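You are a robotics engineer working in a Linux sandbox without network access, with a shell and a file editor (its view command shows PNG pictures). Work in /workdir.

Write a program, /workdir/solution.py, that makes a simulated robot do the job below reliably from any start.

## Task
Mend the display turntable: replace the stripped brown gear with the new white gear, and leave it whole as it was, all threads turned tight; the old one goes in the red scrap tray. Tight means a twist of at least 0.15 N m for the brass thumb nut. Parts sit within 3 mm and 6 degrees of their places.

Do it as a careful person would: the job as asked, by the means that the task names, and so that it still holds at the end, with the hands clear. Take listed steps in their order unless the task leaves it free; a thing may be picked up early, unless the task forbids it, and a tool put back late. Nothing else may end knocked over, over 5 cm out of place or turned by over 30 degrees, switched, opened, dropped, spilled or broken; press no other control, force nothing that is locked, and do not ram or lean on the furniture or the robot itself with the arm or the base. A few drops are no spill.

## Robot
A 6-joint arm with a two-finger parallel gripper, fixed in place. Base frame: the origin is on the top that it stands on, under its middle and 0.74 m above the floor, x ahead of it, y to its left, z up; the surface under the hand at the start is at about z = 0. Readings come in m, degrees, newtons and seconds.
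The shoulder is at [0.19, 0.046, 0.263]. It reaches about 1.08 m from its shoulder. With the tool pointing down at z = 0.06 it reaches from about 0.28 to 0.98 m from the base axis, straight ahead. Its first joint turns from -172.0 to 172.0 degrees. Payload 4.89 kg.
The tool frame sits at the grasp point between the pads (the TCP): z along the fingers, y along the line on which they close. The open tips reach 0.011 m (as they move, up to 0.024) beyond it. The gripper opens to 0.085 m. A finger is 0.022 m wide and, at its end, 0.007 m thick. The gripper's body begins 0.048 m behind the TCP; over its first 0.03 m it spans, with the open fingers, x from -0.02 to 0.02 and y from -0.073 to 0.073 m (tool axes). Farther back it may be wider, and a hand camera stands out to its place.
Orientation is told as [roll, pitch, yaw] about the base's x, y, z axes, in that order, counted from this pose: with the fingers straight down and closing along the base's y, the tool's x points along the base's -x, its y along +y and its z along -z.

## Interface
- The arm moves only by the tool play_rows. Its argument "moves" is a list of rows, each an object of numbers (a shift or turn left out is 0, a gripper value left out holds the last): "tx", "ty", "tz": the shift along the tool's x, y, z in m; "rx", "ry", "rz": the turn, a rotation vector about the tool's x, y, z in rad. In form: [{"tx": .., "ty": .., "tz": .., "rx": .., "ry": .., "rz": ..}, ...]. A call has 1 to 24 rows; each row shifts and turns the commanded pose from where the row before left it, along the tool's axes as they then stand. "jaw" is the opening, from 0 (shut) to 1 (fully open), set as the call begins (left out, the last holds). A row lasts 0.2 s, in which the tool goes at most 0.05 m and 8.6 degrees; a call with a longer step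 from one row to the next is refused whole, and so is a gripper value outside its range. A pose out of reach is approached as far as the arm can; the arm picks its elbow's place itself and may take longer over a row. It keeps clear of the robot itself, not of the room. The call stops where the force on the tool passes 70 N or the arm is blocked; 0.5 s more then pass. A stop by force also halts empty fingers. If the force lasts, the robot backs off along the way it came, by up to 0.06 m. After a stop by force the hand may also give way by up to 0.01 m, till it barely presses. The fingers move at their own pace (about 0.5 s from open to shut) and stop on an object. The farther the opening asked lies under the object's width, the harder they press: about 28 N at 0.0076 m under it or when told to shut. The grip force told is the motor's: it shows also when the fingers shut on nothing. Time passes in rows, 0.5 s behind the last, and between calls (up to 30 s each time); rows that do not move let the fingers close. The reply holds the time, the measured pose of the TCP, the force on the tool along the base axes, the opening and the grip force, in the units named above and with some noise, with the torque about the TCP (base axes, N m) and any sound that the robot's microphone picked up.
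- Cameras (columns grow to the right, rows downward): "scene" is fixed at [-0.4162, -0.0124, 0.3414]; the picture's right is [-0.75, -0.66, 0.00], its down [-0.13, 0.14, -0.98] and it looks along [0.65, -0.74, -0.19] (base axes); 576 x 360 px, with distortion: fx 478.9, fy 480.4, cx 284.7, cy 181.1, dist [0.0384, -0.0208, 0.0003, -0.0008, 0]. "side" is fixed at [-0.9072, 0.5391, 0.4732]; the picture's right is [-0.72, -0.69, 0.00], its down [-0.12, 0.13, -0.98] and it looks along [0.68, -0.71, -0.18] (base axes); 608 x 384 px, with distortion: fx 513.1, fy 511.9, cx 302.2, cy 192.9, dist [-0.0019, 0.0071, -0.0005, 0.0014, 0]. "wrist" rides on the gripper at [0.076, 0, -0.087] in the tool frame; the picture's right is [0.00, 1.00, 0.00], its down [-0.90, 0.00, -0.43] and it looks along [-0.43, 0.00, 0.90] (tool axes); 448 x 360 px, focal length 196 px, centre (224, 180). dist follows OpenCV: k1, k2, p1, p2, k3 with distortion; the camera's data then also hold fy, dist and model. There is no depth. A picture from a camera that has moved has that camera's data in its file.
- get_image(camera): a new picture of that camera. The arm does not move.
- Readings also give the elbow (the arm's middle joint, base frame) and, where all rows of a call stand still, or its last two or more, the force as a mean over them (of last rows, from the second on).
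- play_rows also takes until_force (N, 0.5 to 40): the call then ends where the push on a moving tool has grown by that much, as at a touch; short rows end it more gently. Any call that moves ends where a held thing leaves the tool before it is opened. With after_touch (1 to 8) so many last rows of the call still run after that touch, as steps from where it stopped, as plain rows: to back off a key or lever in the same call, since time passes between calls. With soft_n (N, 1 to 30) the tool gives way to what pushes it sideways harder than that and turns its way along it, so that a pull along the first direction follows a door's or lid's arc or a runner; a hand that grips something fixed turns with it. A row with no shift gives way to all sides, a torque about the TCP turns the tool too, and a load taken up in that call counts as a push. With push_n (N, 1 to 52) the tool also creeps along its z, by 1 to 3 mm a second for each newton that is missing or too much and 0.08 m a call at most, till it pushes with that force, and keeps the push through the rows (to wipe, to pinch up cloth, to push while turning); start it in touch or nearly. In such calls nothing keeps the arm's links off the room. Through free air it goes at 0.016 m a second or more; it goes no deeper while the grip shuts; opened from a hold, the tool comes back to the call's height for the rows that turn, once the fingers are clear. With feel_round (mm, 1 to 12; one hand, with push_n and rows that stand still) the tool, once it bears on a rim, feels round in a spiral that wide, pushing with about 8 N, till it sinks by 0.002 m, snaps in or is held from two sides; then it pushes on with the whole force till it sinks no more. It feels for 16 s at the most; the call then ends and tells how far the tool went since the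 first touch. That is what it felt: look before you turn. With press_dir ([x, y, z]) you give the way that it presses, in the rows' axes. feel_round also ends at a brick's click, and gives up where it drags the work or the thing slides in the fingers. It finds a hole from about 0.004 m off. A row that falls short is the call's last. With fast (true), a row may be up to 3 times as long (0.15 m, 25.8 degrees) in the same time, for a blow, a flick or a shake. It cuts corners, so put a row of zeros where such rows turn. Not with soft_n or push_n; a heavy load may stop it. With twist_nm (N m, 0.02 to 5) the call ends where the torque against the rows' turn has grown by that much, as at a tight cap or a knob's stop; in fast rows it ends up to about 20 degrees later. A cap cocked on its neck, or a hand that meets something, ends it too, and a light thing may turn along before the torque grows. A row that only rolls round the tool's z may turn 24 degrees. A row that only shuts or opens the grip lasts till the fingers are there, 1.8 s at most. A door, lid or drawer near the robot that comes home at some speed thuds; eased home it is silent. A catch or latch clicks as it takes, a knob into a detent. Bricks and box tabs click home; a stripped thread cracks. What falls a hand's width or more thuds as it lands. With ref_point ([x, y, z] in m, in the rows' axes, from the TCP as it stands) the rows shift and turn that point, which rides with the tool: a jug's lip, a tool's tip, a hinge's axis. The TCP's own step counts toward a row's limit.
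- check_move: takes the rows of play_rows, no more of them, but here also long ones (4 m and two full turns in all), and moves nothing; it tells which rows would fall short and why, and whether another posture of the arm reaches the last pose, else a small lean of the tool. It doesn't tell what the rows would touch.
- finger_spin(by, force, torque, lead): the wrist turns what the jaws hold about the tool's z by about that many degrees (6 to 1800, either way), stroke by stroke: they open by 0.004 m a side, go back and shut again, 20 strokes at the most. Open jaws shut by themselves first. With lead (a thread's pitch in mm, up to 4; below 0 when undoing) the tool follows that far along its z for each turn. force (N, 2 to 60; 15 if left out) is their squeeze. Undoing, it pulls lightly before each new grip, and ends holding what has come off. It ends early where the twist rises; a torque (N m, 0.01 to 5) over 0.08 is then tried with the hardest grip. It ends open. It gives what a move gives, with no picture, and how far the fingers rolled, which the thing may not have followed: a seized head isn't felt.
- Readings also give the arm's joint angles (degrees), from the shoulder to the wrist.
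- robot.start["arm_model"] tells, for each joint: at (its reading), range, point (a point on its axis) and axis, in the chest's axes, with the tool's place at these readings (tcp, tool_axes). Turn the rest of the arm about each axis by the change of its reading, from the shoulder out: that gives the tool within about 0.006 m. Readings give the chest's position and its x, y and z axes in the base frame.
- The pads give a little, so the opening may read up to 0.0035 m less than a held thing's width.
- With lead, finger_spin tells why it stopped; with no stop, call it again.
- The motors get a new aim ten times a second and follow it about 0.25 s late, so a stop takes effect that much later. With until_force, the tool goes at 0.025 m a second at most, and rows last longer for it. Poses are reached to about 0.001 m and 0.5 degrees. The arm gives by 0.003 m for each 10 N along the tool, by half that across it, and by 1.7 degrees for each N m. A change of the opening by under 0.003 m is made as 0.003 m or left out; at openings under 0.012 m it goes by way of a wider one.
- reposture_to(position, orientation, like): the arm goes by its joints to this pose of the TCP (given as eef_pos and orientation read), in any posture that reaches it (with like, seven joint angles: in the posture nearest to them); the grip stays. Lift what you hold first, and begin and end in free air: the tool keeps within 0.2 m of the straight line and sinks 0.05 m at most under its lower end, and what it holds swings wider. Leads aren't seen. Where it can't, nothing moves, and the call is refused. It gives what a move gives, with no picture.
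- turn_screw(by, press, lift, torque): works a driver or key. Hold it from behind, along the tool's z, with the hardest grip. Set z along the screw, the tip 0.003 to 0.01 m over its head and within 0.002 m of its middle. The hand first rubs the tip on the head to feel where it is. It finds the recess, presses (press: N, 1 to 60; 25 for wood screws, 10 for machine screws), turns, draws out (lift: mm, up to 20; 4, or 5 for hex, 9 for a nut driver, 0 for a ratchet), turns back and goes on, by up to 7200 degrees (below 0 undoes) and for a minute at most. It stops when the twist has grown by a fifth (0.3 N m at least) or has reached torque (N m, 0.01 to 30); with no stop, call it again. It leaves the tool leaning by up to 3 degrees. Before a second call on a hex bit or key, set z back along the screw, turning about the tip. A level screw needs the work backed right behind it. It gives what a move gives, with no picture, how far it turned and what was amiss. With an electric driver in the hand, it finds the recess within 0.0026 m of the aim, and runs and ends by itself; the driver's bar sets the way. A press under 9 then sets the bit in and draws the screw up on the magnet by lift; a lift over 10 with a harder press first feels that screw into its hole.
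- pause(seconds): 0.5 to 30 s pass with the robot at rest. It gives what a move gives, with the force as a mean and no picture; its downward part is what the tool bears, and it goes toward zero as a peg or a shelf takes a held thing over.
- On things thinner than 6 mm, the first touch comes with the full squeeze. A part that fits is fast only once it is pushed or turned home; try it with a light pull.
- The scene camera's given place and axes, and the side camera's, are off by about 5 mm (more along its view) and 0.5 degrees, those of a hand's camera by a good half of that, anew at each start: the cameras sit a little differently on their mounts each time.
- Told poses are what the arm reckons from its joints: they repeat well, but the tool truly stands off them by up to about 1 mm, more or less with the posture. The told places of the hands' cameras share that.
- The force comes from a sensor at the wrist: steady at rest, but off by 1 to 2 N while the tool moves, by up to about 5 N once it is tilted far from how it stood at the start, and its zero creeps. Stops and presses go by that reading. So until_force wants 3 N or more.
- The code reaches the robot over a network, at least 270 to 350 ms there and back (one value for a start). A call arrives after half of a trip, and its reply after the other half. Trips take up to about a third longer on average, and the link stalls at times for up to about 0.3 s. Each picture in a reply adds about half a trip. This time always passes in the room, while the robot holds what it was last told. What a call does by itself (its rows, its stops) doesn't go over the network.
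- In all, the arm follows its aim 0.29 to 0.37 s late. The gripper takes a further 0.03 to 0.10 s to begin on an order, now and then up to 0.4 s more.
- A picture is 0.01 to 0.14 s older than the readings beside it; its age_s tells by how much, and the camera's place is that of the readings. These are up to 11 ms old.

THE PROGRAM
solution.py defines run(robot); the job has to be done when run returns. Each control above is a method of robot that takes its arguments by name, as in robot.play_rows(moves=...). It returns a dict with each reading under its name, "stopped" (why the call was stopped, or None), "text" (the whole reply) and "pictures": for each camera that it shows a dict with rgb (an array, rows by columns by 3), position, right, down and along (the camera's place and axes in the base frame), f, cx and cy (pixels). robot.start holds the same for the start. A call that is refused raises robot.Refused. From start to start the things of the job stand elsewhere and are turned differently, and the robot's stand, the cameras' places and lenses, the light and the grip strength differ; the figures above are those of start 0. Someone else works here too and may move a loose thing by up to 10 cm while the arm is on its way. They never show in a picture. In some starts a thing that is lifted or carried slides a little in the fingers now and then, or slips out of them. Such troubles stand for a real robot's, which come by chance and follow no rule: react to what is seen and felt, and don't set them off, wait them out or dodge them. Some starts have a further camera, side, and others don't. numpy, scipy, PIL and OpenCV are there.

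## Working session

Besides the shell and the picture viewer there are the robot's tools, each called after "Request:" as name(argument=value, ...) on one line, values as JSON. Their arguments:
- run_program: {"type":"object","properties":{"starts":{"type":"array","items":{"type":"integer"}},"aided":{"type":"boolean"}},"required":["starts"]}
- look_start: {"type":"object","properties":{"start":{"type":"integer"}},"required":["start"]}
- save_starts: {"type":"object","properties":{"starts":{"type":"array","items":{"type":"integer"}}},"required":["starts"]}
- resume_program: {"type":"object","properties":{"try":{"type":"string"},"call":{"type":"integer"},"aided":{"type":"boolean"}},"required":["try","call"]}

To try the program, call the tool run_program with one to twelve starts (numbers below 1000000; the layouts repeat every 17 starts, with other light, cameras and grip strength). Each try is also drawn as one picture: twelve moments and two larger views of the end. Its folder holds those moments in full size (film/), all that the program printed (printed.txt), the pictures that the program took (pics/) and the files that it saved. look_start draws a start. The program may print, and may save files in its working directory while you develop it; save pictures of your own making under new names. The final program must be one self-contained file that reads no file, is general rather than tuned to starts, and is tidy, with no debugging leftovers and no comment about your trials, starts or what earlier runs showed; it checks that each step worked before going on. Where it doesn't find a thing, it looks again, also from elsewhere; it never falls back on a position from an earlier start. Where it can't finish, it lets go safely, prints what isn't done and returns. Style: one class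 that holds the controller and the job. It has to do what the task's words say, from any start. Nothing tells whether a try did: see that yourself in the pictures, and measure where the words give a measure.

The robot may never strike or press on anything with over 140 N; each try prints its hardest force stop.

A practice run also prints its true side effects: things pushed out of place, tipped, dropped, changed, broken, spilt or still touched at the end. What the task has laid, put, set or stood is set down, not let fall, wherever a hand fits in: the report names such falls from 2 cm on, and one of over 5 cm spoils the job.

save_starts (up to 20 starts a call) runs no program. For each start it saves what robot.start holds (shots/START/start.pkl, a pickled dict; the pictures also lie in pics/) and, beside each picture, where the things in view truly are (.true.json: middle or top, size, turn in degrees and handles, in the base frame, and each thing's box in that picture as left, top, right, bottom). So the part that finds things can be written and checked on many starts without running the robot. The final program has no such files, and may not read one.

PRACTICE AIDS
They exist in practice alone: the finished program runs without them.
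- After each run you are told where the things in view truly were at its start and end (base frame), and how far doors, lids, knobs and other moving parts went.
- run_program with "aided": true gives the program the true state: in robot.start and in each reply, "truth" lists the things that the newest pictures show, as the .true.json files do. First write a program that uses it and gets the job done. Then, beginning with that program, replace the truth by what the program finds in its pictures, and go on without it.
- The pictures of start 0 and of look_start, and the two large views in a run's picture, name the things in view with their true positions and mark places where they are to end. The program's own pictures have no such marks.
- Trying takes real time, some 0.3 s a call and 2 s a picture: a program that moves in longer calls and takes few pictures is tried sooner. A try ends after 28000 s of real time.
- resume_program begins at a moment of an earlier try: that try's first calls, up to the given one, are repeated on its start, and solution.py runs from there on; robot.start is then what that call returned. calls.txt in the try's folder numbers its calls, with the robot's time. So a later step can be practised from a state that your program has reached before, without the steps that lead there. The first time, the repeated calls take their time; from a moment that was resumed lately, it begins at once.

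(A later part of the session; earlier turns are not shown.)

```bash
cd /workdir; sed -n 1,420p core.py
```

```text
"""Mends the display turntable: the stripped brown gear is swapped for the new white one.

Lengths are in metres, angles in degrees. A pose is (x, y, z, yaw) of a part's bottom centre.
"""
from collections import namedtuple
from itertools import product

import cv2
import numpy as np
from scipy.ndimage import map_coordinates
from scipy.spatial.transform import Rotation

# An upright disc (radius r) or slab (half sides hx, hy) from z0 to z1. Its outline shows as a step
# in the colour cue, higher inside for sign 1 and spread over the width soft. Without a cue it only
# hides other outlines.
Solid = namedtuple("Solid", "x y z0 z1 r hx hy cue sign soft", defaults=(0, 0, 0, None, 1, 0))
# blob: the solid by which it is spotted. size: the radius that it takes up round each x of its spine.
# width: the opening when it is held. grip: x and z of the TCP on it. seat: its x and z on the
# turntable. entry: the z of its bottom where it meets the top of its pin. face: the opening at which
# the finger tips can bear on it from above, and the z at which they do. tilts: the ways in which it
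# may come to lie after a fall, besides upright.
Part = namedtuple("Part", "solids blob size width grip seat entry face tilts spine", defaults=(None,) * 6 + ((0,),))

SPINDLE, PIN, STUD, PINION = -0.016, 0.0345, 0.0738, (0.0348, 0.0284, 0.0285)
BASE = [Solid(0, 0, 0.0285, 0.0285, hx=0.0916, hy=0.0607, cue="light"),
        Solid(0.0348, 0.0284, 0.0285, 0.0285, 0.0141, cue="light", sign=-1),
        *[Solid(x, y, 0.0295, 0.0295, 0.0027, cue="light", sign=-1)
          for x in (-0.0836, 0.0836) for y in (-0.0528, 0.0528)],
        *[Solid(x, 0, 0.0285, 0.072, 0.005) for x in (-STUD, STUD)],
        Solid(SPINDLE, 0, 0.029, 0.037, 0.034), Solid(SPINDLE, 0, 0.037, 0.078, 0.011),
        Solid(SPINDLE, 0, 0.078, 0.107, 0.004), Solid(PIN, 0, 0.029, 0.037, 0.02)]
NUT = Part([Solid(0, 0, 0, 0.005, 0.007), Solid(0, 0, 0.005, 0.014, 0.0121), Solid(0, 0, 0, 0, 0.003, sign=-1),
            Solid(0, 0, 0.014, 0.014, 0.0123, cue="shiny"), Solid(0, 0, 0.014, 0.014, 0.0031, cue="light", sign=-1)],
           Solid(0, 0, 0.01, 0.01, 0.0125, cue="shiny"),
           0.013, 0.0248, (0, 0.026), None, 0.072, (0, 0.014), (45, 90, 180))
GEAR = Part([Solid(0, 0, 0, 0.008, 0.018, soft=0.004), Solid(0, 0, 0.008, 0.021, 0.0073),
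             Solid(0, 0, 0, 0, 0.003, sign=-1), Solid(0, 0, 0.008, 0.008, 0.0175, cue="pale", soft=0.004),
             Solid(0, 0, 0.021, 0.021, 0.003, cue="light", sign=-1)],
            Solid(0, 0, 0.01, 0.01, 0.0175, cue="white"),
            0.02, 0.0155, (0, 0.0335), (PIN, 0.029), 0.06, (0.022, 0.008), (90, 132, 180))
PARTS = {
    "cap": Part([Solid(0, 0, 0, 0.0147, 0.0101), Solid(0, 0, 0.0173, 0.0173, 0.0083),
                 Solid(0, 0, 0, 0, 0.0042, sign=-1), Solid(0, 0, 0.016, 0.016, 0.0093, cue="pale", soft=0.002)],
                Solid(0, 0, 0.014, 0.014, 0.009, cue="white"),
                0.01, 0.0193, (0, 0.0255), (SPINDLE, 0.097), 0.107, (0, 0.017), (87, 180)),
    "platter": Part([Solid(0, 0, 0, 0.005, 0.0645), Solid(0, 0, 0.006, 0.018, 0.0157),
                     Solid(0, 0, 0.006, 0.006, 0.0617, cue="light", sign=-1),
                     Solid(0, 0, 0.018, 0.018, 0.0157, cue="light")],
                    Solid(0, 0, 0.006, 0.006, 0.0617, cue="dark"),
                    0.065, 0.031, (0, 0.031), (SPINDLE, 0.078), 0.107, (0.043, 0.006), (12, 28)),
    "near nut": NUT._replace(seat=(-STUD, 0.059)),
    "far nut": NUT._replace(seat=(STUD, 0.059)),
    "bridge": Part([Solid(0, 0, 0.004, 0.008, hx=0.0882, hy=0.019, cue="red"),
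                    *[Solid(x, 0, 0.008, 0.008, r, cue="red", sign=-1)
                      for x, r in ((-STUD, 0.0036), (SPINDLE, 0.0118), (PIN, 0.0031), (STUD, 0.0036))],
                    Solid(0.05, 0, 0.008, 0.02, hx=0.006, hy=0.006)],
                   Solid(0, 0, 0.007, 0.007, hx=0.088, hy=0.019, cue="red"),
                   0.025, 0.0382, (0.01, 0.024), (0, 0.051), 0.078, (0, 0.008), (12,), (-0.07, 0, 0.07)),
    "brown gear": GEAR._replace(blob=GEAR.blob._replace(cue="brown")),
    "white gear": GEAR,
    "turntable": Part(BASE, Solid(0, 0, 0.04, 0.04, hx=0.1, hy=0.07, cue="white"), 0.12),
    "scrap tray": Part([Solid(0, 0, 0.022, 0.022, hx=0.065, hy=0.065, cue="red")],
                       Solid(0, 0, 0.015, 0.015, hx=0.062, hy=0.062, cue="red"), 0.09),
}
TRAY_FLOOR = 0.004
PITCH = 0.001                             # of the thumb nuts' thread
TIGHT = 0.22                              # N m, safely over the 0.15 asked for
CARRY, LOOKOUT = 0.155, 0.37              # TCP heights that clear the turntable, and all on the table
EASY_REACH, FULL_REACH = 0.86, 1.06       # from the base axis
SMALL = 0.025                             # parts under this size may tumble any way when they fall
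ARM_OFFSET = 0.19                         # of the tool from the plane in which the first joint faces
CELL, CELLS = 0.005, 520                  # the map of bare table, centred on the robot
DOWN = np.diag([-1.0, 1.0, -1.0])         # the tool's axes at yaw 0
UP, UPRIGHT = np.array([0.0, 0.0, 1.0]), np.zeros(3)
BACK, SLANT = 35, 55                      # how far the tool may lean at the table: camera down, and camera up
WOOD = np.array([1.18, 1.0, 0.77])        # the table's hue in white light
BLURS, HEADINGS = (0.7, 1.2, 2.0, 3.2), 12   # of the contour maps: in pixels, and round a half turn
BULK = np.array([(0, 0.07, -0.045), (0, -0.07, -0.045), (0.07, 0, -0.07), (0.1, 0, -0.07), (-0.04, 0, -0.08),
                 *[(x, y, z) for x in (-0.04, 0.04) for y in (-0.05, 0.05) for z in (-0.17, -0.27)]])  # hand and wrist
MOUNT_SPREAD = np.array([0.002, 0.002, 0.006, 0.006, 0.006, 0.006])


def spin(yaw):
    return Rotation.from_euler("z", yaw, degrees=True).as_matrix()


def toward(heading, angle):
    """The lean, a rotation vector, that tips what is upright toward a heading."""
    return angle * spin(heading)[:, 1]


def attitude(yaw, lean):
    return Rotation.from_rotvec(lean, degrees=True).as_matrix() @ spin(yaw)


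def place(pose, points):
    """Points given in a part's frame, in the robot's base frame."""
    return np.asarray(points, float) @ spin(pose[3]).T + pose[:3]


def wrap(angle):
    return (angle + 180) % 360 - 180


def apart(a, b):
    return np.linalg.norm(np.asarray(a)[..., :2] - np.asarray(b)[..., :2], axis=-1)


def tip(opening):
    """How far the finger tips reach beyond the TCP."""
    return 0.025 - 1.8 * opening ** 2


def inside(solid, xy):
    """How far points lie inside a solid's footprint (negative outside)."""
    d = np.abs(xy - [solid.x, solid.y]) - [solid.hx, solid.hy]
    return solid.r - np.linalg.norm(np.maximum(d, 0), axis=-1) - np.minimum(d.max(-1), 0)


def outline(solid):
    """Points round a solid's footprint, and the outward normal at each."""
    if solid.r:
        turns = np.linspace(0, 2 * np.pi, max(16, int(solid.r * 3000)), endpoint=False)
        normals = np.c_[np.cos(turns), np.sin(turns)]
        return solid.r * normals + [solid.x, solid.y], normals
    half, points, normals = np.array([solid.hx, solid.hy]), [], []
    for normal in np.array([(1.0, 0), (-1, 0), (0, 1), (0, -1)]):
        along = np.abs(normal[::-1]) * half
        shares = np.linspace(-0.88, 0.88, int(150 * along.sum() ** 0.5))
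        points.append(normal * half + shares[:, None] * along)
        normals.append(np.tile(normal, (len(shares), 1)))
    return np.vstack(points) + [solid.x, solid.y], np.vstack(normals)


def shape(name):
    """The solids that make up a part's body and its holes."""
    return [s for s in PARTS[name].solids if not s.cue or s.sign < 0 or s.z1 > s.z0]


def belly(name):
    """A part's widest solid."""
    return max(shape(name), key=lambda solid: solid.r + solid.hx)


def lowest(name, axes):
    """The height of a turned part's lowest point over its bottom centre."""
    return min((np.c_[xy, np.full(len(xy), z)] @ axes[2]).min()
               for s in shape(name) for xy in outline(s)[:1] for z in (s.z0, s.z1))


def wire_frame(name, eye):
    """A part's edges that show from a point in its frame; per row a point, its tangent, length and softness."""
    rows = []
    for s in shape(name):
        xy, normals = outline(s)
        length = (2 * np.pi * s.r + 4 * (s.hx + s.hy)) / len(xy)
        rows += [(*p, z, -n[1], n[0], 0, length, s.soft) for p, n in zip(xy, normals) for z in {s.z0, s.z1}]
        away = eye[:2] - (s.x, s.y)
        if 0 < s.r < np.linalg.norm(away):
            for turn in np.arctan2(away[1], away[0]) + np.array([-1, 1]) * np.arccos(s.r / np.linalg.norm(away)):
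                rows += [(s.x + s.r * np.cos(turn), s.y + s.r * np.sin(turn), z, 0, 0, 1, 0.002, s.soft)
                         for z in np.arange(s.z0 + 0.001, s.z1, 0.002)]
    rows = np.array(rows)
    rays = rows[:, :3] + (eye - rows[:, :3]) / np.linalg.norm(eye) * np.geomspace(0.001, 0.024, 8)[:, None, None]
    hidden = [(inside(s, rays[..., :2]) > 1e-4) & (s.z0 < rays[..., 2]) & (rays[..., 2] < s.z1) for s in shape(name)]
    return rows[~np.any(hidden, (0, 1))]


def contours(view):
    """How much each pixel speaks for an edge through it, of whatever colours, by blur and heading."""
    maps = []
    for blur in BLURS:
        image = cv2.GaussianBlur(np.log(view["rgb"].astype(np.float32) + 12), (0, 0), blur)
        gx, gy = (cv2.Sobel(image, -1, *order, scale=blur / 8) for order in ((1, 0), (0, 1)))
        normals = [spin(180 * i / HEADINGS)[:2, 0].astype(np.float32) for i in range(HEADINGS)]
        slopes = np.array([np.linalg.norm(gx * x + gy * y, axis=-1) for x, y in normals])
        beside = np.array([sum(cv2.warpAffine(slope, np.c_[np.eye(2), side * blur * normal], slope.shape[::-1])
                               for side in (-2, 2)) for slope, normal in zip(slopes, normals)])
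        across = np.maximum(slopes - np.roll(slopes, HEADINGS // 2, 0), 0)
        maps.append((np.clip(2 - beside / (slopes + 1e-4), 0, 1) * across / (across + 0.04) - 0.25) * view["free"])
    return np.array(maps)


def box(half, low, high, step):
    """A grid of shifts: half to either side, and from low to high."""
    across = np.arange(-half, half + step / 2, step)
    return np.stack(np.meshgrid(across, across, np.arange(low, high + step / 2, step)), -1).reshape(-1, 3)


class Mender:
    """The controller and the job. A step that fails raises RuntimeError, and is tried again."""

    def __init__(self, robot):
        self.robot = robot
        self.mount = np.zeros(6)   # the hand camera's shift and turn on its mount
        self.gain = None           # white balance
        self.bare = np.zeros((CELLS, CELLS), np.uint8)
        self.base = None           # the turntable's pose
        self.fitted = ["brown gear", "bridge", "far nut", "near nut", "platter", "cap"]
        self.loose = {}            # the pose at which each loose thing was last seen
        self.held = None
        self.tried = []            # the grips tried on fallen parts: TCP and yaw
        self.lean = UPRIGHT        # of the tool, as last asked for
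        self.read(robot.start)
        self.take_measured_as_aim()

    # ---- moving ----

    def read(self, reply):
        self.reply = reply
        self.pos = np.array(reply["eef_pos"])
        self.axes = Rotation.from_euler("xyz", reply["orientation"], degrees=True).as_matrix() @ DOWN
        self.opening = reply["opening"]

    def take_measured_as_aim(self):
        joints, yaw = self.reply["joint angles"], self.reply["orientation"][2]
        self.aim, self.aim_axes = self.pos, self.axes
        self.yaw = joints[0] - joints[-1] + wrap(yaw - joints[0] + joints[-1])

    @staticmethod
    def facing(point):
        """The yaw at which the wrist is in the middle of its range over a point."""
        return np.degrees(np.arctan2(point[1], point[0]) - np.arcsin(ARM_OFFSET / max(np.hypot(*point[:2]), 0.3)))

    def unwrap(self, yaw, point):
        return self.facing(point) + wrap(yaw - self.facing(point))

    def rows(self, start, axes, to, goal_axes, count):
        """Equal rows from one pose to another."""
        turn = Rotation.from_matrix(axes.T @ goal_axes).as_rotvec() / count
        shifts = [(axes @ Rotation.from_rotvec(i * turn).as_matrix()).T @ (to - start) / count for i in range(count)]
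        return [dict(zip(("tx", "ty", "tz", "rx", "ry", "rz"), map(float, (*shift, *turn)))) for shift in shifts]

    def play(self, rows, **how):
        """Plays rows and gives why they stopped early, if they did."""
        for first in range(0, len(rows), 24):
            self.read(self.robot.play_rows(moves=rows[first:first + 24], **how))
            if self.reply["stopped"] or "out of reach" in self.reply["text"]:
                break
        if self.held and (self.opening < PARTS[self.held].width - 0.005 or "left the tool" in self.reply["text"]):
            name = self.held
            self.astray(name, self.in_hand())
            self.take_measured_as_aim()
            raise RuntimeError(f"the {name} slipped out of the fingers")
        return self.reply["stopped"]

    def move(self, to, yaw=None, lean=None, step=0.04, trust=0.25, must=True, **how):
        """Moves in a straight line, keeping yaw and lean unless given; gives whether until_force stopped it.

        Rows start from the commanded pose, which is tracked and drawn toward the measured one by trust.
        """
        to, yaw = np.array(to, float), self.yaw if yaw is None else yaw
        lean = self.lean if lean is None else lean
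        if abs(yaw - self.yaw) > 120:
            self.move((self.aim + to) / 2, (self.yaw + yaw) / 2, UPRIGHT, step, trust, must, **how)
        start, goal_axes, self.lean = self.aim, attitude(yaw, lean) @ DOWN, lean
        angle = np.degrees(Rotation.from_matrix(self.aim_axes.T @ goal_axes).magnitude())
        count = int(max(np.linalg.norm(to - start) / step, angle / 8)) + 1
        stopped = self.play(self.rows(start, self.aim_axes, to, goal_axes, count), **how)
        self.aim, self.aim_axes, self.yaw = to, goal_axes, yaw
        if stopped and "as much as was asked" in stopped:
            self.aim = start + (to - start) * ((self.pos - start) @ (to - start)) / ((to - start) @ (to - start))
            return True
        if not stopped and np.linalg.norm(self.pos - to) > 0.006 and "out of reach" not in self.reply["text"]:
            self.play([{}] * 2)   # lets a swing die down
            if np.linalg.norm(self.reply["wrist_force"]) > 9:
                stopped = "it met something"
                self.play(self.rows(to, goal_axes, self.pos, goal_axes, 3))
        if stopped or np.linalg.norm(self.pos - to) > 0.006:
            self.take_measured_as_aim()
            if must or stopped and "reach" not in stopped:
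                raise RuntimeError(f"the arm did not get to {to.round(3)}: {stopped or 'it fell short'}")
        else:
            error = Rotation.from_matrix(goal_axes.T @ self.axes).as_rotvec()
            self.aim = to + trust * (self.pos - to)
            self.aim_axes = goal_axes @ Rotation.from_rotvec(trust * error).as_matrix()
        return False

    def level(self, z, **how):
        """Moves straight up or down."""
        return self.move((*self.aim[:2], z), **{"trust": 0, **how})

    def feel(self, z, force=4.0, step=0.002, **how):
        """Moves up or down until something is touched; gives whether it was."""
        return self.level(z, step=step, until_force=force, **how)

    def travel(self, to, yaw, z=CARRY, lean=UPRIGHT, must=True):
        """Goes over a point at height z, rising clear of the turntable first."""
        clear = max(CARRY, min(z, self.aim[2]))
        if self.aim[2] < clear - 0.01:
            self.level(clear, must=must)
        if self.reply["joint angles"][0] < -105 and apart(to, self.aim) > 0.15:   # swing clear of the stand's post
            self.move(spin(10) @ self.aim, must=False)
        self.move((*to[:2], max(z, CARRY)), yaw, lean, must=must)
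        if z < CARRY:
            self.move((*to[:2], z), must=must)

    def jaws(self, opening):
        return self.play([{}], jaw=min(opening / 0.085, 1.0))

    def reaches(self, points, yaw, lean=UPRIGHT):
        """Whether the tool can be moved to the points, one after the other."""
        poses = [(self.aim, self.aim_axes)] + [(np.array(point), attitude(yaw, lean) @ DOWN) for point in points]
        if abs(yaw - self.yaw) > 120:
            poses.insert(1, ((self.aim + points[0]) / 2, spin((self.yaw + yaw) / 2) @ DOWN))
        rows = [self.rows(*start, *to, 1)[0] for start, to in zip(poses, poses[1:])]
        return "short by" not in self.robot.check_move(moves=rows)["text"]

    # ---- seeing ----

    def look(self):
        return self.develop(self.robot.get_image(camera="wrist")["pictures"]["wrist"])

    def develop(self, picture):
        """A view: the picture's camera and colour cues, and the pixels that the hand leaves free."""
        rgb = picture["rgb"].astype(np.float32)
        if self.gain is None:
            hue = rgb / (rgb[..., 1:2] + 1)
            wood = (np.abs(hue - WOOD) < (0.2, 0.1, 0.1)).all(-1) & (hue[..., 0] > 1.1)
            wood &= (rgb[..., 1] > 90) & (rgb[..., 0] < 245)
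            self.gain = WOOD / np.median(hue[wood], axis=0) if wood.sum() > 2000 else np.ones(3)
        r, g, b = cv2.split(cv2.GaussianBlur(rgb * self.gain.astype(np.float32), (0, 0), 0.6))
        light = (r + g + b) / 3
        white = np.minimum((b - 0.62 * r) / 0.38, (r - 0.6 * b) / 0.4)
        brass = 1.6 * g - 0.5 * r - 1.3 * b
        beige, warm = (r < 1.4 * g) & (b > 0.55 * g) & (b < 0.86 * g) & (g > 25), r > 1.07 * g
        glare = (rgb[..., 0] > 245) & (rgb[..., 1] < 250)   # red is the first to clip
        view = dict(picture, light=light, white=white, pale=(light + white) / 2, red=r - 2 * g + b,
                    brass=brass, shiny=np.maximum(brass, 3 * (g - 0.85 * r - np.maximum(b - r, 0))),
                    brown=np.minimum(3 * np.minimum(r - b - 0.5 * g, 1.9 * g - r), 5 * (r - 1.22 * g)),
                    dark=white * np.clip((170 - light) / 60, 0, 1),
                    wood=beige & warm, foreign=~(beige & (warm | glare)),
                    blue=b - r > 0.35 * light, free=np.ones(light.shape, np.float32))
        inner, end = self.opening / 2, tip(self.opening)
        for side in (-1, 1):
            pad = [(x, side * y, z) for x in (-0.011, 0.011) for y in (inner, inner + 0.008)
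                   for z in (end, end - 0.038)]
            joint = [(x, side * y, end - z) for x in (-0.012, 0.012) for y in (inner + 0.002, inner + 0.02)
                     for z in (0.034, 0.05)]
            body = [(x, side * y, -0.055) for x in (-0.018, 0.018) for y in (-0.01, 0.068)]
            for corners in (pad, pad[1::2] + joint, joint + body[1::2], body):
                self.blank(view, np.array(corners) @ self.axes.T + self.pos)
        view["free"][297:] = 0
        return view

    def blank(self, view, corners):
        hull = cv2.convexHull(self.project(view, corners).round().astype(np.int32))
        cv2.fillConvexPoly(view["free"], hull, 0)
        cv2.polylines(view["free"], [hull], True, 0, 3)

    def past_held(self, view):
        """The view without the pixels that the held part may hide."""
        view = dict(view, free=view["free"].copy())
        for solid in PARTS[self.held].solids if self.held else []:
            xy, normals = outline(solid._replace(r=solid.r + 0.004))
            self.blank(view, place(self.in_hand(), [(*p, z) for p in xy for z in (solid.z0 - 0.003, solid.z1)]))
        return view

    def camera(self, view):
        axes = np.array([view["right"], view["down"], view["along"]]).T
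        return view["position"] + axes @ self.mount[:3], axes @ Rotation.from_rotvec(self.mount[3:]).as_matrix()

    def project(self, view, points):
        eye, axes = self.camera(view)
        q = (points - eye) @ axes
        return view["f"] * q[..., :2] / np.maximum(q[..., 2:], 1e-3) + (view["cx"] - 0.5, view["cy"] - 0.5)

    @staticmethod
    def sample(image, pixels):
        return map_coordinates(image, [pixels[..., 1], pixels[..., 0]], order=1)

    def edges(self, view, solids, pose, reach):
        """Seeks the solids' visible outlines within reach pixels of where the pose puts them.

        Gives a row per outline point: the point, its pixel as found, the edge's normal (shorter where
        it is soft), how clear it is, the side to which glare shifts it and its share of the solid.
        """
        eye = (self.camera(view)[0] - pose[:3]) @ spin(pose[3])
        offsets = np.arange(-reach - 0.25, reach + 0.3, 0.25)
        rows = [np.zeros((0, 10))]
        for solid in (s for s in solids if s.cue):
            xy, normals = outline(solid)
            z = np.where(((eye[:2] - xy) * normals).sum(1) > 0, solid.z0, solid.z1)
            points = np.c_[xy, z]
            pixels = self.project(view, place(pose, points))
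            seen = self.sample(view["free"], pixels) > 0.99
            for other in solids:
                if other is not solid and other.z1 > max(other.z0, solid.z0 + 0.002):
                    rise = (np.linspace(other.z0, other.z1, 6)[:, None] - z) / (eye[2] - z)
                    seen &= ~((rise > 0) & (inside(other, xy + rise[..., None] * (eye[:2] - xy)) > -0.002)).any(0)
            if not seen.any():
                continue
            points, normals, pixels = points[seen], normals[seen], pixels[seen]
            ahead = points + 0.001 * np.c_[-normals[:, 1], normals[:, 0], np.zeros(len(points))]
            along = self.project(view, place(pose, ahead)) - pixels
            scale = np.linalg.norm(along, axis=1)[:, None]
            across = along[:, ::-1] * (-1, 1) / scale
            soft = np.maximum(1.5, 1000 * solid.soft * scale)
            lines = np.array([(pixels + share * soft * along / scale)[:, None] + offsets[:, None] * across[:, None]
                              for share in np.linspace(-0.6, 0.6, 5)])
            inner, outer = (self.sample(view[solid.cue], lines + (side * soft * across)[:, None]).mean(0)
                            for side in (-0.5, 0.5))
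            step = solid.sign * (inner - outer) / (self.sample(view["light"], lines[2]).mean(1)[:, None] + 20)
            peaks = (step[:, 1:-1] >= step[:, :-2]) & (step[:, 1:-1] >= step[:, 2:])
            best = (peaks * step[:, 1:-1] * np.exp(-0.5 * (offsets[1:-1] / reach) ** 2)).argmax(1)
            each = np.arange(len(points))
            before, top, after = (step[each, best + i] for i in range(3))
            bend = np.minimum(before - 2 * top + after, -1e-6)
            shift = offsets[best + 1] + 0.125 * np.clip((before - after) / bend, -1, 1)
            weight = np.minimum(top / 0.3, 1) * (top > 0.06) * peaks[each, best]
            extras = np.full((len(points), 2), (solid.sign * (solid.cue != "red"), 1 / len(xy)))
            rows.append(np.c_[points, pixels + shift[:, None] * across, across * 1.5 / soft, weight, extras])
        return np.vstack(rows)

    def fit(self, solids, pose, views, free=(0, 1, 3), reaches=(6, 3, 1.5, 1.5), calibrate=False):
        """Fits the free members of a pose, and if asked the camera's mount, to the outlines in the views.

        Gives the pose and the share of the outlines that was found in place.
        """
        pose, free = np.array(pose, float), list(free)
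```

```bash
cd /workdir; sed -n 420,800p core.py
```

```text
        pose, free = np.array(pose, float), list(free)
        start, spread = pose[free], np.array([0.05, 0.05, 0.05, 50])[free]

        def misses(x, found):
            pose[free] = start + x[:len(free)] * spread
            if calibrate:
                self.mount = x[-6:] * MOUNT_SPREAD
            glare = 0.3 * x[len(free)]
            return np.concatenate([((self.project(view, place(pose, e[:, :3])) - e[:, 3:5]) * e[:, 5:7]).sum(1)
                                   + glare * e[:, 8] for view, e in zip(views, found)])

        x = np.append(np.zeros(len(free) + 1), self.mount / MOUNT_SPREAD if calibrate else [])
        unit = np.eye(len(x))
        for reach in reaches:
            found = [self.edges(view, solids, pose, reach) for view in views]
            clear = np.concatenate([e[:, 7] for e in found])
            if np.count_nonzero(clear) < 8:
                return pose, 0.0
            slopes = np.array([misses(x + d, found) - misses(x - d, found) for d in 0.005 * unit]) / 0.01
            miss = misses(x, found)
            for scale in np.array([1, 0.5, 0.3, 0.2, 0.2]) * reach:
                weighted = slopes * clear ** 2 / (1 + (miss / scale) ** 2)
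                x = x - np.linalg.solve(weighted @ slopes.T + unit, weighted @ miss + x)
                miss = misses(x, found)
        shares = np.concatenate([e[:, 9] for e in found])
        return pose, float(np.average((clear > 0) & (np.abs(miss) < 0.8), weights=shares))

    def solids(self, name):
        """A part's solids; for the turntable, with those of the parts that are on it."""
        solids = list(PARTS[name].solids)
        for other in self.fitted if name == "turntable" else []:
            (x, z), plain = PARTS[other].seat, other in ("bridge", "platter")
            solids += [s._replace(x=s.x + x, z0=s.z0 + z, z1=s.z1 + z, cue=s.cue if plain else None)
                       for s in PARTS[other].solids]
        return solids

    def from_above(self, view, images, corner, count, cell, z):
        """The images resampled on a level grid, indexed by x then y, and where the view covers it."""
        steps = np.arange(count) * cell
        grid = np.stack(np.broadcast_arrays(corner[0] + steps[:, None], corner[1] + steps, z), -1)
        pixels = self.project(view, grid).astype(np.float32)
        seen = cv2.remap(view["free"], pixels, None, cv2.INTER_NEAREST)
        return [seen * cv2.remap(i.astype(np.float32), pixels, None, cv2.INTER_LINEAR) for i in images], seen

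    def spots(self, view, name, z=0.0):
        """Poses at height z, with scores, at which a patch of the part's colour and shape stands out."""
        blob = PARTS[name].blob
        eye = self.camera(view)[0]
        half = 1.4 * eye[2]
        cell = max(min(blob.r + blob.hy, 0.03) / 6, half / 250)
        corner, count = eye[:2] - half, int(2 * half / cell)
        on_grey = z > TRAY_FLOOR and blob.cue == "white"
        tint = np.clip(view[blob.cue] / (250 if on_grey else view["light"] + 20), 0, 0.6) / 0.6
        ground = view["wood"] | view["blue"] | (view["red"] > 0.6 * view["light"]) | (z > TRAY_FLOOR)
        (tint, ground), seen = self.from_above(view, [tint, ground], corner, count, cell, z + blob.z0)
        gap = 0.004 + 0.05 * blob.z0 + 0.1 * blob.hy
        reach = int((blob.r + blob.hx + blob.hy / 2 + 3 * gap) / cell) + 1
        steps = np.arange(-reach, reach + 1) * cell
        grid = np.stack(np.broadcast_arrays(steps[:, None], steps), -1)

        def mean(image, kernel):
            return cv2.filter2D(image, -1, kernel / np.float32(kernel.sum()), borderType=cv2.BORDER_CONSTANT)

        yaws, scores = np.arange(0, 1 if blob.r else 90 if blob.hx == blob.hy else 180, 6), []
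        for yaw in yaws:
            depth = inside(blob, grid @ spin(yaw)[:2, :2])
            band = (depth < -gap / 2) & (depth > -2.5 * gap)
            shown = np.maximum(mean(seen, band), 0.6)
            scores.append((mean(tint, depth > 0) - mean(tint, band) / shown) * mean(ground, band) / shown)
        score, turn = np.max(scores, 0), np.argmax(scores, 0)
        peaks = np.argwhere((score == cv2.dilate(score, np.ones((reach, reach)))) & (score > 0.2))
        peaks = peaks[np.hypot(*(corner + cell * peaks).T) < FULL_REACH]
        return [(np.array([*(corner + cell * peak), z, yaws[turn[tuple(peak)]]]), float(score[tuple(peak)]))
                for peak in sorted(peaks, key=lambda peak: -score[tuple(peak)])[:6]]

    def recognise(self, view, name, near=None):
        """The pose of a loose thing in a view, or None. Of look-alikes it is the one nearest to near."""
        part, view = PARTS[name], self.past_held(view)
        others = [pose for other, pose in self.loose.items()
                  if PARTS[other].blob != part.blob and "scrap tray" not in (name, other)]
        eye, found = self.camera(view)[0], []
        for other in self.fitted:
            if PARTS[other].blob == part.blob:
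                ray = place(self.seat(other), (0, 0, part.blob.z0)) - eye
                others.append(eye + ray * (part.blob.z0 - eye[2]) / ray[2])
        for spot, score in self.spots(view, name):
            if any(apart(spot, pose) < 0.015 for pose in others):
                continue
            if part.size < 0.03:
                ring = [(*xy, 0) for xy in outline(Solid(0, 0, 0, 0, part.size + 0.006))[0]]
                in_tray = self.sample(np.float32(view["blue"]), self.project(view, place(spot, ring))).mean() > 0.4
                spot[2] = TRAY_FLOOR * in_tray
            starts = [spot, spot + (0, 0, 0, 180)] if len(part.spine) > 1 else [spot]
            if near is not None and apart(spot, near) < 0.015:
                starts.append(np.array([*near[:2], spot[2], near[3]]))
            for start in starts:
                pose, share = self.fit(self.solids(name), start, [view], (0, 1) if part.blob.r else (0, 1, 3))
                if share > 0.4 and score * share > 0.24:
                    found.append((score * share - (0 if near is None else apart(pose, near)), pose))
        return max(found, key=lambda f: f[0])[1] if found else None

    def fit_turntable(self, starts, view):
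        """The best of the turntable's fits from several starting poses."""
        return max((self.fit(self.solids("turntable"), start, [view]) for start in starts), key=lambda f: f[1])

    def recognise_whole_turntable(self, view):
        """The turntable's pose in a view, found by its platter and the bridge's end that shows beside it."""
        platter, yaws = PARTS["platter"], np.arange(0, 360, 3)
        end = [(x - SPINDLE, y, 0.059) for x in (0.06, 0.07, 0.08, 0.085) for y in (-0.016, -0.013, 0.013, 0.016)]
        for spot, score in self.spots(view, "platter", platter.seat[1]):
            spot, share = self.fit(platter.solids, spot, [view], (0, 1))
            if score < 0.4 or share < 0.4:
                continue
            ends = self.project(view, np.array([place((*spot[:2], 0, yaw), end) for yaw in yaws]))
            reddest = yaws[self.sample(view["red"] * view["free"], ends).sum(1).argmax()]
            starts = [np.append(place((*spot[:2], 0, yaw), (-SPINDLE, 0, 0)), yaw)
                      for yaw in reddest + np.arange(-16, 17, 8)]
            pose, share = self.fit_turntable(starts, view)
            if share > 0.55:
                return pose
        return None

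    def match(self, name, views, feet, axes, blur):
        """Of the places in feet for a turned part, the one at which its edges match the views best.

        Gives the evidence in all and per length of edge, the place and the axes.
        """
        evidence, length, middle = 0, 0, feet.mean(0)
        for view in views:
            edges = wire_frame(name, (self.camera(view)[0] - middle) @ axes)
            points = edges[:, :3] @ axes.T
            along = (self.project(view, middle + points + 0.001 * edges[:, 3:6] @ axes.T)
                     - self.project(view, middle + points))
            scale = np.linalg.norm(along, axis=1)
            lengths = 1000 * edges[:, 6] * scale / scale.max()
            blurs = np.maximum(blur, np.searchsorted(BLURS[:-1], 430 * edges[:, 7] * scale.max()))
            headings = np.round(np.arctan2(along[:, 0], -along[:, 1]) * HEADINGS / np.pi).astype(int) % HEADINGS
            corner = np.array(view["free"].shape[::-1]) - 1
            pixels = np.clip(self.project(view, feet[:, None] + points) + 0.5, 0, corner).astype(int)
            evidence += view["contours"][blurs, headings, pixels[..., 1], pixels[..., 0]] @ lengths
            length += lengths.sum()
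        return evidence.max(), evidence.max() / length, feet[evidence.argmax()], axes

    def lookalikes(self, name):
        """Where other things are that might be taken for a part."""
        fixed = [PINION] + [(SPINDLE, 0, 0)] * ("gear" in name)
        fixed += [(PARTS[other].seat[0], 0, 0) for other in self.fitted if "nut" in other and name != "bridge"]
        loose = [pose[:3] for other, pose in self.loose.items() if other not in (name, "scrap tray")]
        return np.vstack([place(self.base, fixed), *loose])

    def make_out(self, name, views, guesses, half, height, tilts):
        """How a part lies that is within half of one of the guesses, resting at most height over it.

        Gives the evidence per length of edge, the part's bottom centre and its axes.
        """
        part, found, others = PARTS[name], [], self.lookalikes(name)
        views = [dict(view, contours=contours(view)) for view in views]
        for tilt in (0, *tilts):
            headings = range(0, 360, 20 if part.size < SMALL else 45) if 0 < tilt < 180 else [0]
            matches = []
            for guess, heading, yaw in product(guesses, headings, [0] if part.blob.r else [0, 180]):
                axes = attitude(guess[3] + yaw, toward(heading, tilt))
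                foot = guess[:3] - (*(part.blob.z0 * axes[:2, 2]), lowest(name, axes))
                feet = foot + box(half, -0.002, height, 0.002)
                feet = feet[apart(feet[:, None], others).min(1) > 0.01]
                if len(feet):
                    matches.append(self.match(name, views, feet, axes, 1))
            swings = (0, -7, 7) if 0 < tilt < 180 else [0] if part.blob.r else (0, -2, 2, -4, 4)
            for _, _, foot, axes in sorted(matches, key=lambda m: -m[0])[:3]:
                for swing, nod in product(swings, (0, -5, 5) if 0 < tilt < 180 else [0]):
                    turned = spin(swing) @ attitude(0, nod * np.cross(UP, axes[:, 2])) @ axes
                    feet = foot + part.blob.z0 * (axes - turned)[:, 2] + box(0.0015, -0.002, 0.002, 0.0005)
                    found.append(self.match(name, views, feet, turned, 0))
        found = [m for m in found if self.has_colour(name, views, *m[2:])]
        return max(found, key=lambda m: m[0])[1:] if found else (0, None, None)

    def has_colour(self, name, views, foot, axes):
        """Whether most views show a part's colour where its belly would be."""
        solid, cue = belly(name), PARTS[name].blob.cue
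        points = foot + np.array([(*(0.7 * xy), (solid.z0 + solid.z1) / 2) for xy in outline(solid)[0]]) @ axes.T
        tints = [self.sample(view[cue] / (view["light"] + 20), self.project(view, points)) for view in views]
        return np.median(np.median(tints, axis=1)) > 0.25

    # ---- finding things and room for them ----

    def lookout(self, point, turn):
        """A view from high over a point. It adds to the map of bare table."""
        self.travel(point, self.facing(point) + turn, LOOKOUT, must=False)
        view = self.look()
        self.bare |= self.chart(view, "wood", 3) & (apart(self.cells(), view["position"]) < 0.55)
        return view

    def chart(self, view, cue, least):
        """The map's cells in which a view shows a cue, in patches at least so many cells wide."""
        (shown,), _ = self.from_above(view, [view[cue]], np.full(2, -CELL * CELLS / 2), CELLS, CELL, 0.0)
        return cv2.morphologyEx(np.uint8(shown > 0.6), cv2.MORPH_OPEN, np.ones((least, least))) > 0

    def lookouts(self, point):
        """Views from high over a point, and then from either side of it and from nearer the robot."""
        outward = np.array(point[:2]) / np.linalg.norm(point[:2])
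        for shift in (0 * outward, outward[::-1] * (1, -1), outward[::-1] * (-1, 1), -outward):
            other = point[:2] + 0.15 * shift
            if self.reaches([(*other, LOOKOUT)], self.facing(other)):
                for turn in (90, 0, -90):
                    yield self.lookout(other, turn)

    @staticmethod
    def cells():
        steps = (np.arange(CELLS) - CELLS / 2) * CELL
        return np.stack(np.broadcast_arrays(steps[:, None], steps), -1)

    def off_turntable(self, points):
        """How far points lie outside the turntable's footprint."""
        return -inside(PARTS["turntable"].blob, (points[..., :2] - self.base[:2]) @ spin(self.base[3])[:2, :2])

    def room(self, points, past_turntable=False):
        """The distance from points to the nearest thing on the table or to its edge."""
        bare = cv2.morphologyEx(self.bare | (self.off_turntable(self.cells()) < 0.04), cv2.MORPH_CLOSE, np.ones((3, 3)))
        index = np.clip(np.round(points[..., :2] / CELL + CELLS / 2).astype(int), 0, CELLS - 1)
        room = CELL * cv2.distanceTransform(bare, cv2.DIST_L2, 5)[index[..., 0], index[..., 1]]
        return room if past_turntable else np.minimum(room, self.off_turntable(points))

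    def gaps(self, name, spine):
        """For each other loose thing, its gap to a part whose spine lies at the given points."""
        return [np.min([apart(spine, place(pose, (x, 0, 0))).min(0) for x in PARTS[other].spine], 0)
                - PARTS[name].size - PARTS[other].size for other, pose in self.loose.items() if other != name]

    def crowding(self, name, points, yaw, lean=UPRIGHT, width=None):
        """How much the hand, open for a part with its TCP at each of the points, comes too near to other things."""
        fingers = [(x, y * ((width or PARTS[name].width) / 2 + 0.01), 0.022) for x in (-0.008, 0.008) for y in (-1, 1)]
        hand = np.asarray(points)[..., None, :] + np.vstack([fingers, BULK]) @ (attitude(yaw, lean) @ DOWN).T
        crowding = np.maximum(0.025 - self.room(hand, past_turntable=True), 0) * (hand[..., 2] < 0.26)
        for other, pose in {**self.loose, "turntable": self.base}.items():
            local = (hand - pose[:3]) @ spin(pose[3])
            for solid in self.solids(other) if other != name else []:
                depth = np.minimum(inside(solid, local[..., :2]) + 0.008, solid.z1 - local[..., 2])
                crowding = np.maximum(crowding, 20 * np.minimum(depth, 0.008))
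        return crowding.sum(-1)

    def yaws(self, point, liked):
        """The yaws that the wrist allows over a point, the nearest to the liked one first."""
        return [yaw for yaw in sorted(liked + np.arange(-345, 346, 15), key=lambda yaw: abs(yaw - liked))
                if abs(yaw - self.facing(point)) < 150]

    def roomy_yaw(self, name, point, liked):
        """The yaw at which the hand has the most room at a point."""
        return min(self.yaws(point, liked), key=lambda yaw: round(self.crowding(name, point, yaw) / 0.01))

    def parking_spot(self, name, slant, taken):
        """A place near the turntable, with reach to spare and clear of the taken points too, and the yaw for it."""
        part = PARTS[name]
        grid = self.cells()[::3, ::3].reshape(-1, 2)
        grid = grid[apart(grid, self.base) < 0.45]
        way = np.linspace(self.base[:2], grid, 6)[2:]
        yaws = [self.unwrap(self.base[3], self.base)]
        if slant or len(part.spine) > 1:
            yaws = self.facing(self.base) + np.array([0, 45, -45, 90, -90])
        costs = []
        for yaw in yaws:
            spine = grid + np.outer(part.spine, spin(yaw)[:2, 0])[:, None]
            lacks = [0.1 - self.room(grid), part.size + 0.04 - self.room(spine).min(0),
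                     0.085 - self.room(way, past_turntable=True).min(0)]
            lacks += [0.04 - gap for gap in self.gaps(name, spine)]
            if len(taken):
                lacks.append(part.size + 0.04 - apart(spine[:, :, None], taken).min((0, 2)))
            for angle in (slant, -BACK) if slant else ():
                lacks.append(self.crowding(name, np.c_[grid, np.full(len(grid), 0.022)], yaw, toward(yaw, angle)))
            lacks, stretch = np.maximum(lacks, 0), np.maximum(np.hypot(*grid.T) + 0.05 - EASY_REACH, 0)
            costs.append(apart(grid, self.base) + (10 * lacks + 1000 * lacks ** 2).sum(0) + 3 * stretch)
        costs = np.array(costs)
        for _ in range(120):
            which, cell = np.unravel_index(costs.argmin(), costs.shape)
            spot, yaw = grid[cell], yaws[which]
            round_it = [(*(spot + (0.03 if slant else 0.06) * spin(angle)[:2, 0]), 0.02) for angle in range(0, 360, 90)]
            if all(self.reaches([(*spot, CARRY), *round_it], yaw, toward(yaw, angle))
                   for angle in ((slant, -BACK) if slant else (0,))):
                return spot, yaw
            costs[which if slant else ..., apart(grid, spot) < 0.035] = np.inf
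        raise RuntimeError(f"no room to lay the {name} down")

    def free_spot(self, name, slant=0):
        """A parking spot and its yaw, looked at from above in case something has been moved there."""
        part, taken = PARTS[name], np.zeros((0, 2))
        for _ in range(4):
            spot, yaw = self.parking_spot(name, slant, taken)
            pose = np.array([*spot, 0, yaw])
            self.travel(place(pose, (0 if self.held else -0.03, 0, 0)), yaw)
            things = self.cells()[self.chart(self.past_held(self.look()), "foreign", 2)]
            gaps = np.min([apart(things, place(pose, (x, 0, 0))) for x in part.spine], 0) - part.size
            if (gaps > 0.015).all():
                break
            taken = np.vstack([taken, things[gaps < 0.1]])
        return spot, yaw

    def inspect(self, name, guess, z, yaw):
        """Looks down at where a loose thing is thought to be; gives its pose, or None."""
        self.travel(place((*guess[:3], yaw), (0.03 if name == "bridge" else 0.06, 0, 0)), yaw, z, must=False)
        return self.recognise(self.look(), name, guess)

    def find(self, name, z, yaw_over):
        """Finds a loose thing: where it was last seen, or else by a search from high up."""
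        def guesses():
            if name in self.loose:
                yield self.loose[name]
            for view in self.lookouts(self.base):
                yield self.recognise(view, name, self.loose.get(name))

        for guess in guesses():
            pose = None if guess is None else self.inspect(name, guess, z, yaw_over(guess))
            if pose is not None:
                self.loose[name] = pose
                return pose
        raise RuntimeError(f"the {name} was not found")

    def views_round(self, name, point):
        """Three views of a place from different sides."""
        yaw, z, views = self.facing(point), CARRY, []
        if PARTS[name].size < SMALL and point[2] < 0.03:
            z = 0.07 if point[2] < 0.003 and self.room(point) > 0.09 else 0.135
        self.jaws(0.085)
        self.travel(point, yaw + 90, z, must=False)
        for turn, ahead in ((90, 0.01), (0, 0.06), (-90, 0.01)):
            self.move(place((*point[:2], z, yaw + turn), (ahead, 0, 0)), yaw + turn, must=False)
            views.append(self.look())
        return views

    def leads(self, name):
        """Where to seek a fallen part, the likeliest first: guesses, how far round and over them, and the tilts."""
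        part, last = PARTS[name], self.loose[name]
        tried = list(self.lookalikes(name))

        def on_table(view, least):
            for spot, score in self.spots(view, name):
                in_tray = apart(spot, last) < 0.08 or apart(spot, self.loose.get("scrap tray", last)) < 0.07
                fresh = score > least and apart(tried, spot).min() > 0.012 and apart(spot, last) < 0.5
                if fresh and self.off_turntable(spot) > 0 and (in_tray or self.room(spot) > CELL):
                    tried.append(spot[:3])
                    yield [spot], 0.008, 0.006, part.tilts
                    self.jaws(0)

        if apart(last, self.seat(name)) < 0.05:
            yield [self.seat(name)], 0.002, part.entry - part.seat[1] + 0.002, ()
        self.jaws(0)
        self.travel(last, self.facing(last), 0.2, must=False)
        yield from on_table(self.look(), 0.4)
        for turn in (90, 0, -90):
            yield from on_table(self.lookout(self.base, turn), 0.4)
        if self.off_turntable(last) < 0.06 and part.size >= SMALL:
            shifts = product((-0.012, 0.012), (-0.012, 0.012), [0.004], [0] if part.blob.r else range(-16, 17, 8))
            yield [self.seat(name) + shift for shift in shifts], 0.012, 0.024, part.tilts
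        elif self.off_turntable(last) < 0.06:
            yield self.perches("turntable", self.base), 0.012, 0.004, part.tilts
        if part.size < SMALL and "platter" in self.loose and apart(last, self.loose["platter"]) < 0.2:
            yield self.perches("platter", self.find("platter", CARRY, self.facing)), 0.012, 0.004, part.tilts
        self.jaws(0)
        for view in self.lookouts(self.base):
            yield from on_table(view, 0.2)

    def perches(self, name, pose):
        """Places all over a large thing on which a small one may have come to rest."""
        tops = [solid for solid in self.solids(name) if solid.sign > 0 and solid.r + solid.hx > SMALL]
        return [np.append(place(pose, (*xy, top.z1)), 0) for xy in box(0.084, 0, 0, 0.024)[:, :2]
                for top in tops if inside(top, xy) > -0.008]

    def trace(self, name):
        """Searches for a fallen part on its pin, the table and the turntable; gives its bottom centre and axes."""
        best = (0, None, None)
        for guesses, *scope in self.leads(name):
            views = self.views_round(name, np.mean(guesses, 0))
            best = max(best, self.make_out(name, views, guesses, *scope), key=lambda m: m[0])
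            if best[0] > 0.075:
                break
        if best[0] < 0.02:
            raise RuntimeError(f"the {name} was not found")
        return best[1:]

    def survey(self):
        """Finds the turntable, maps the table round it and calibrates the hand camera on it."""
        scene = self.robot.start["pictures"]["scene"]
        middle = scene["position"] + np.array(scene["along"]) * (0.15 - scene["position"][2]) / scene["along"][2]
        middle = middle[:2] * min(1, 0.65 / np.linalg.norm(middle[:2]))
```

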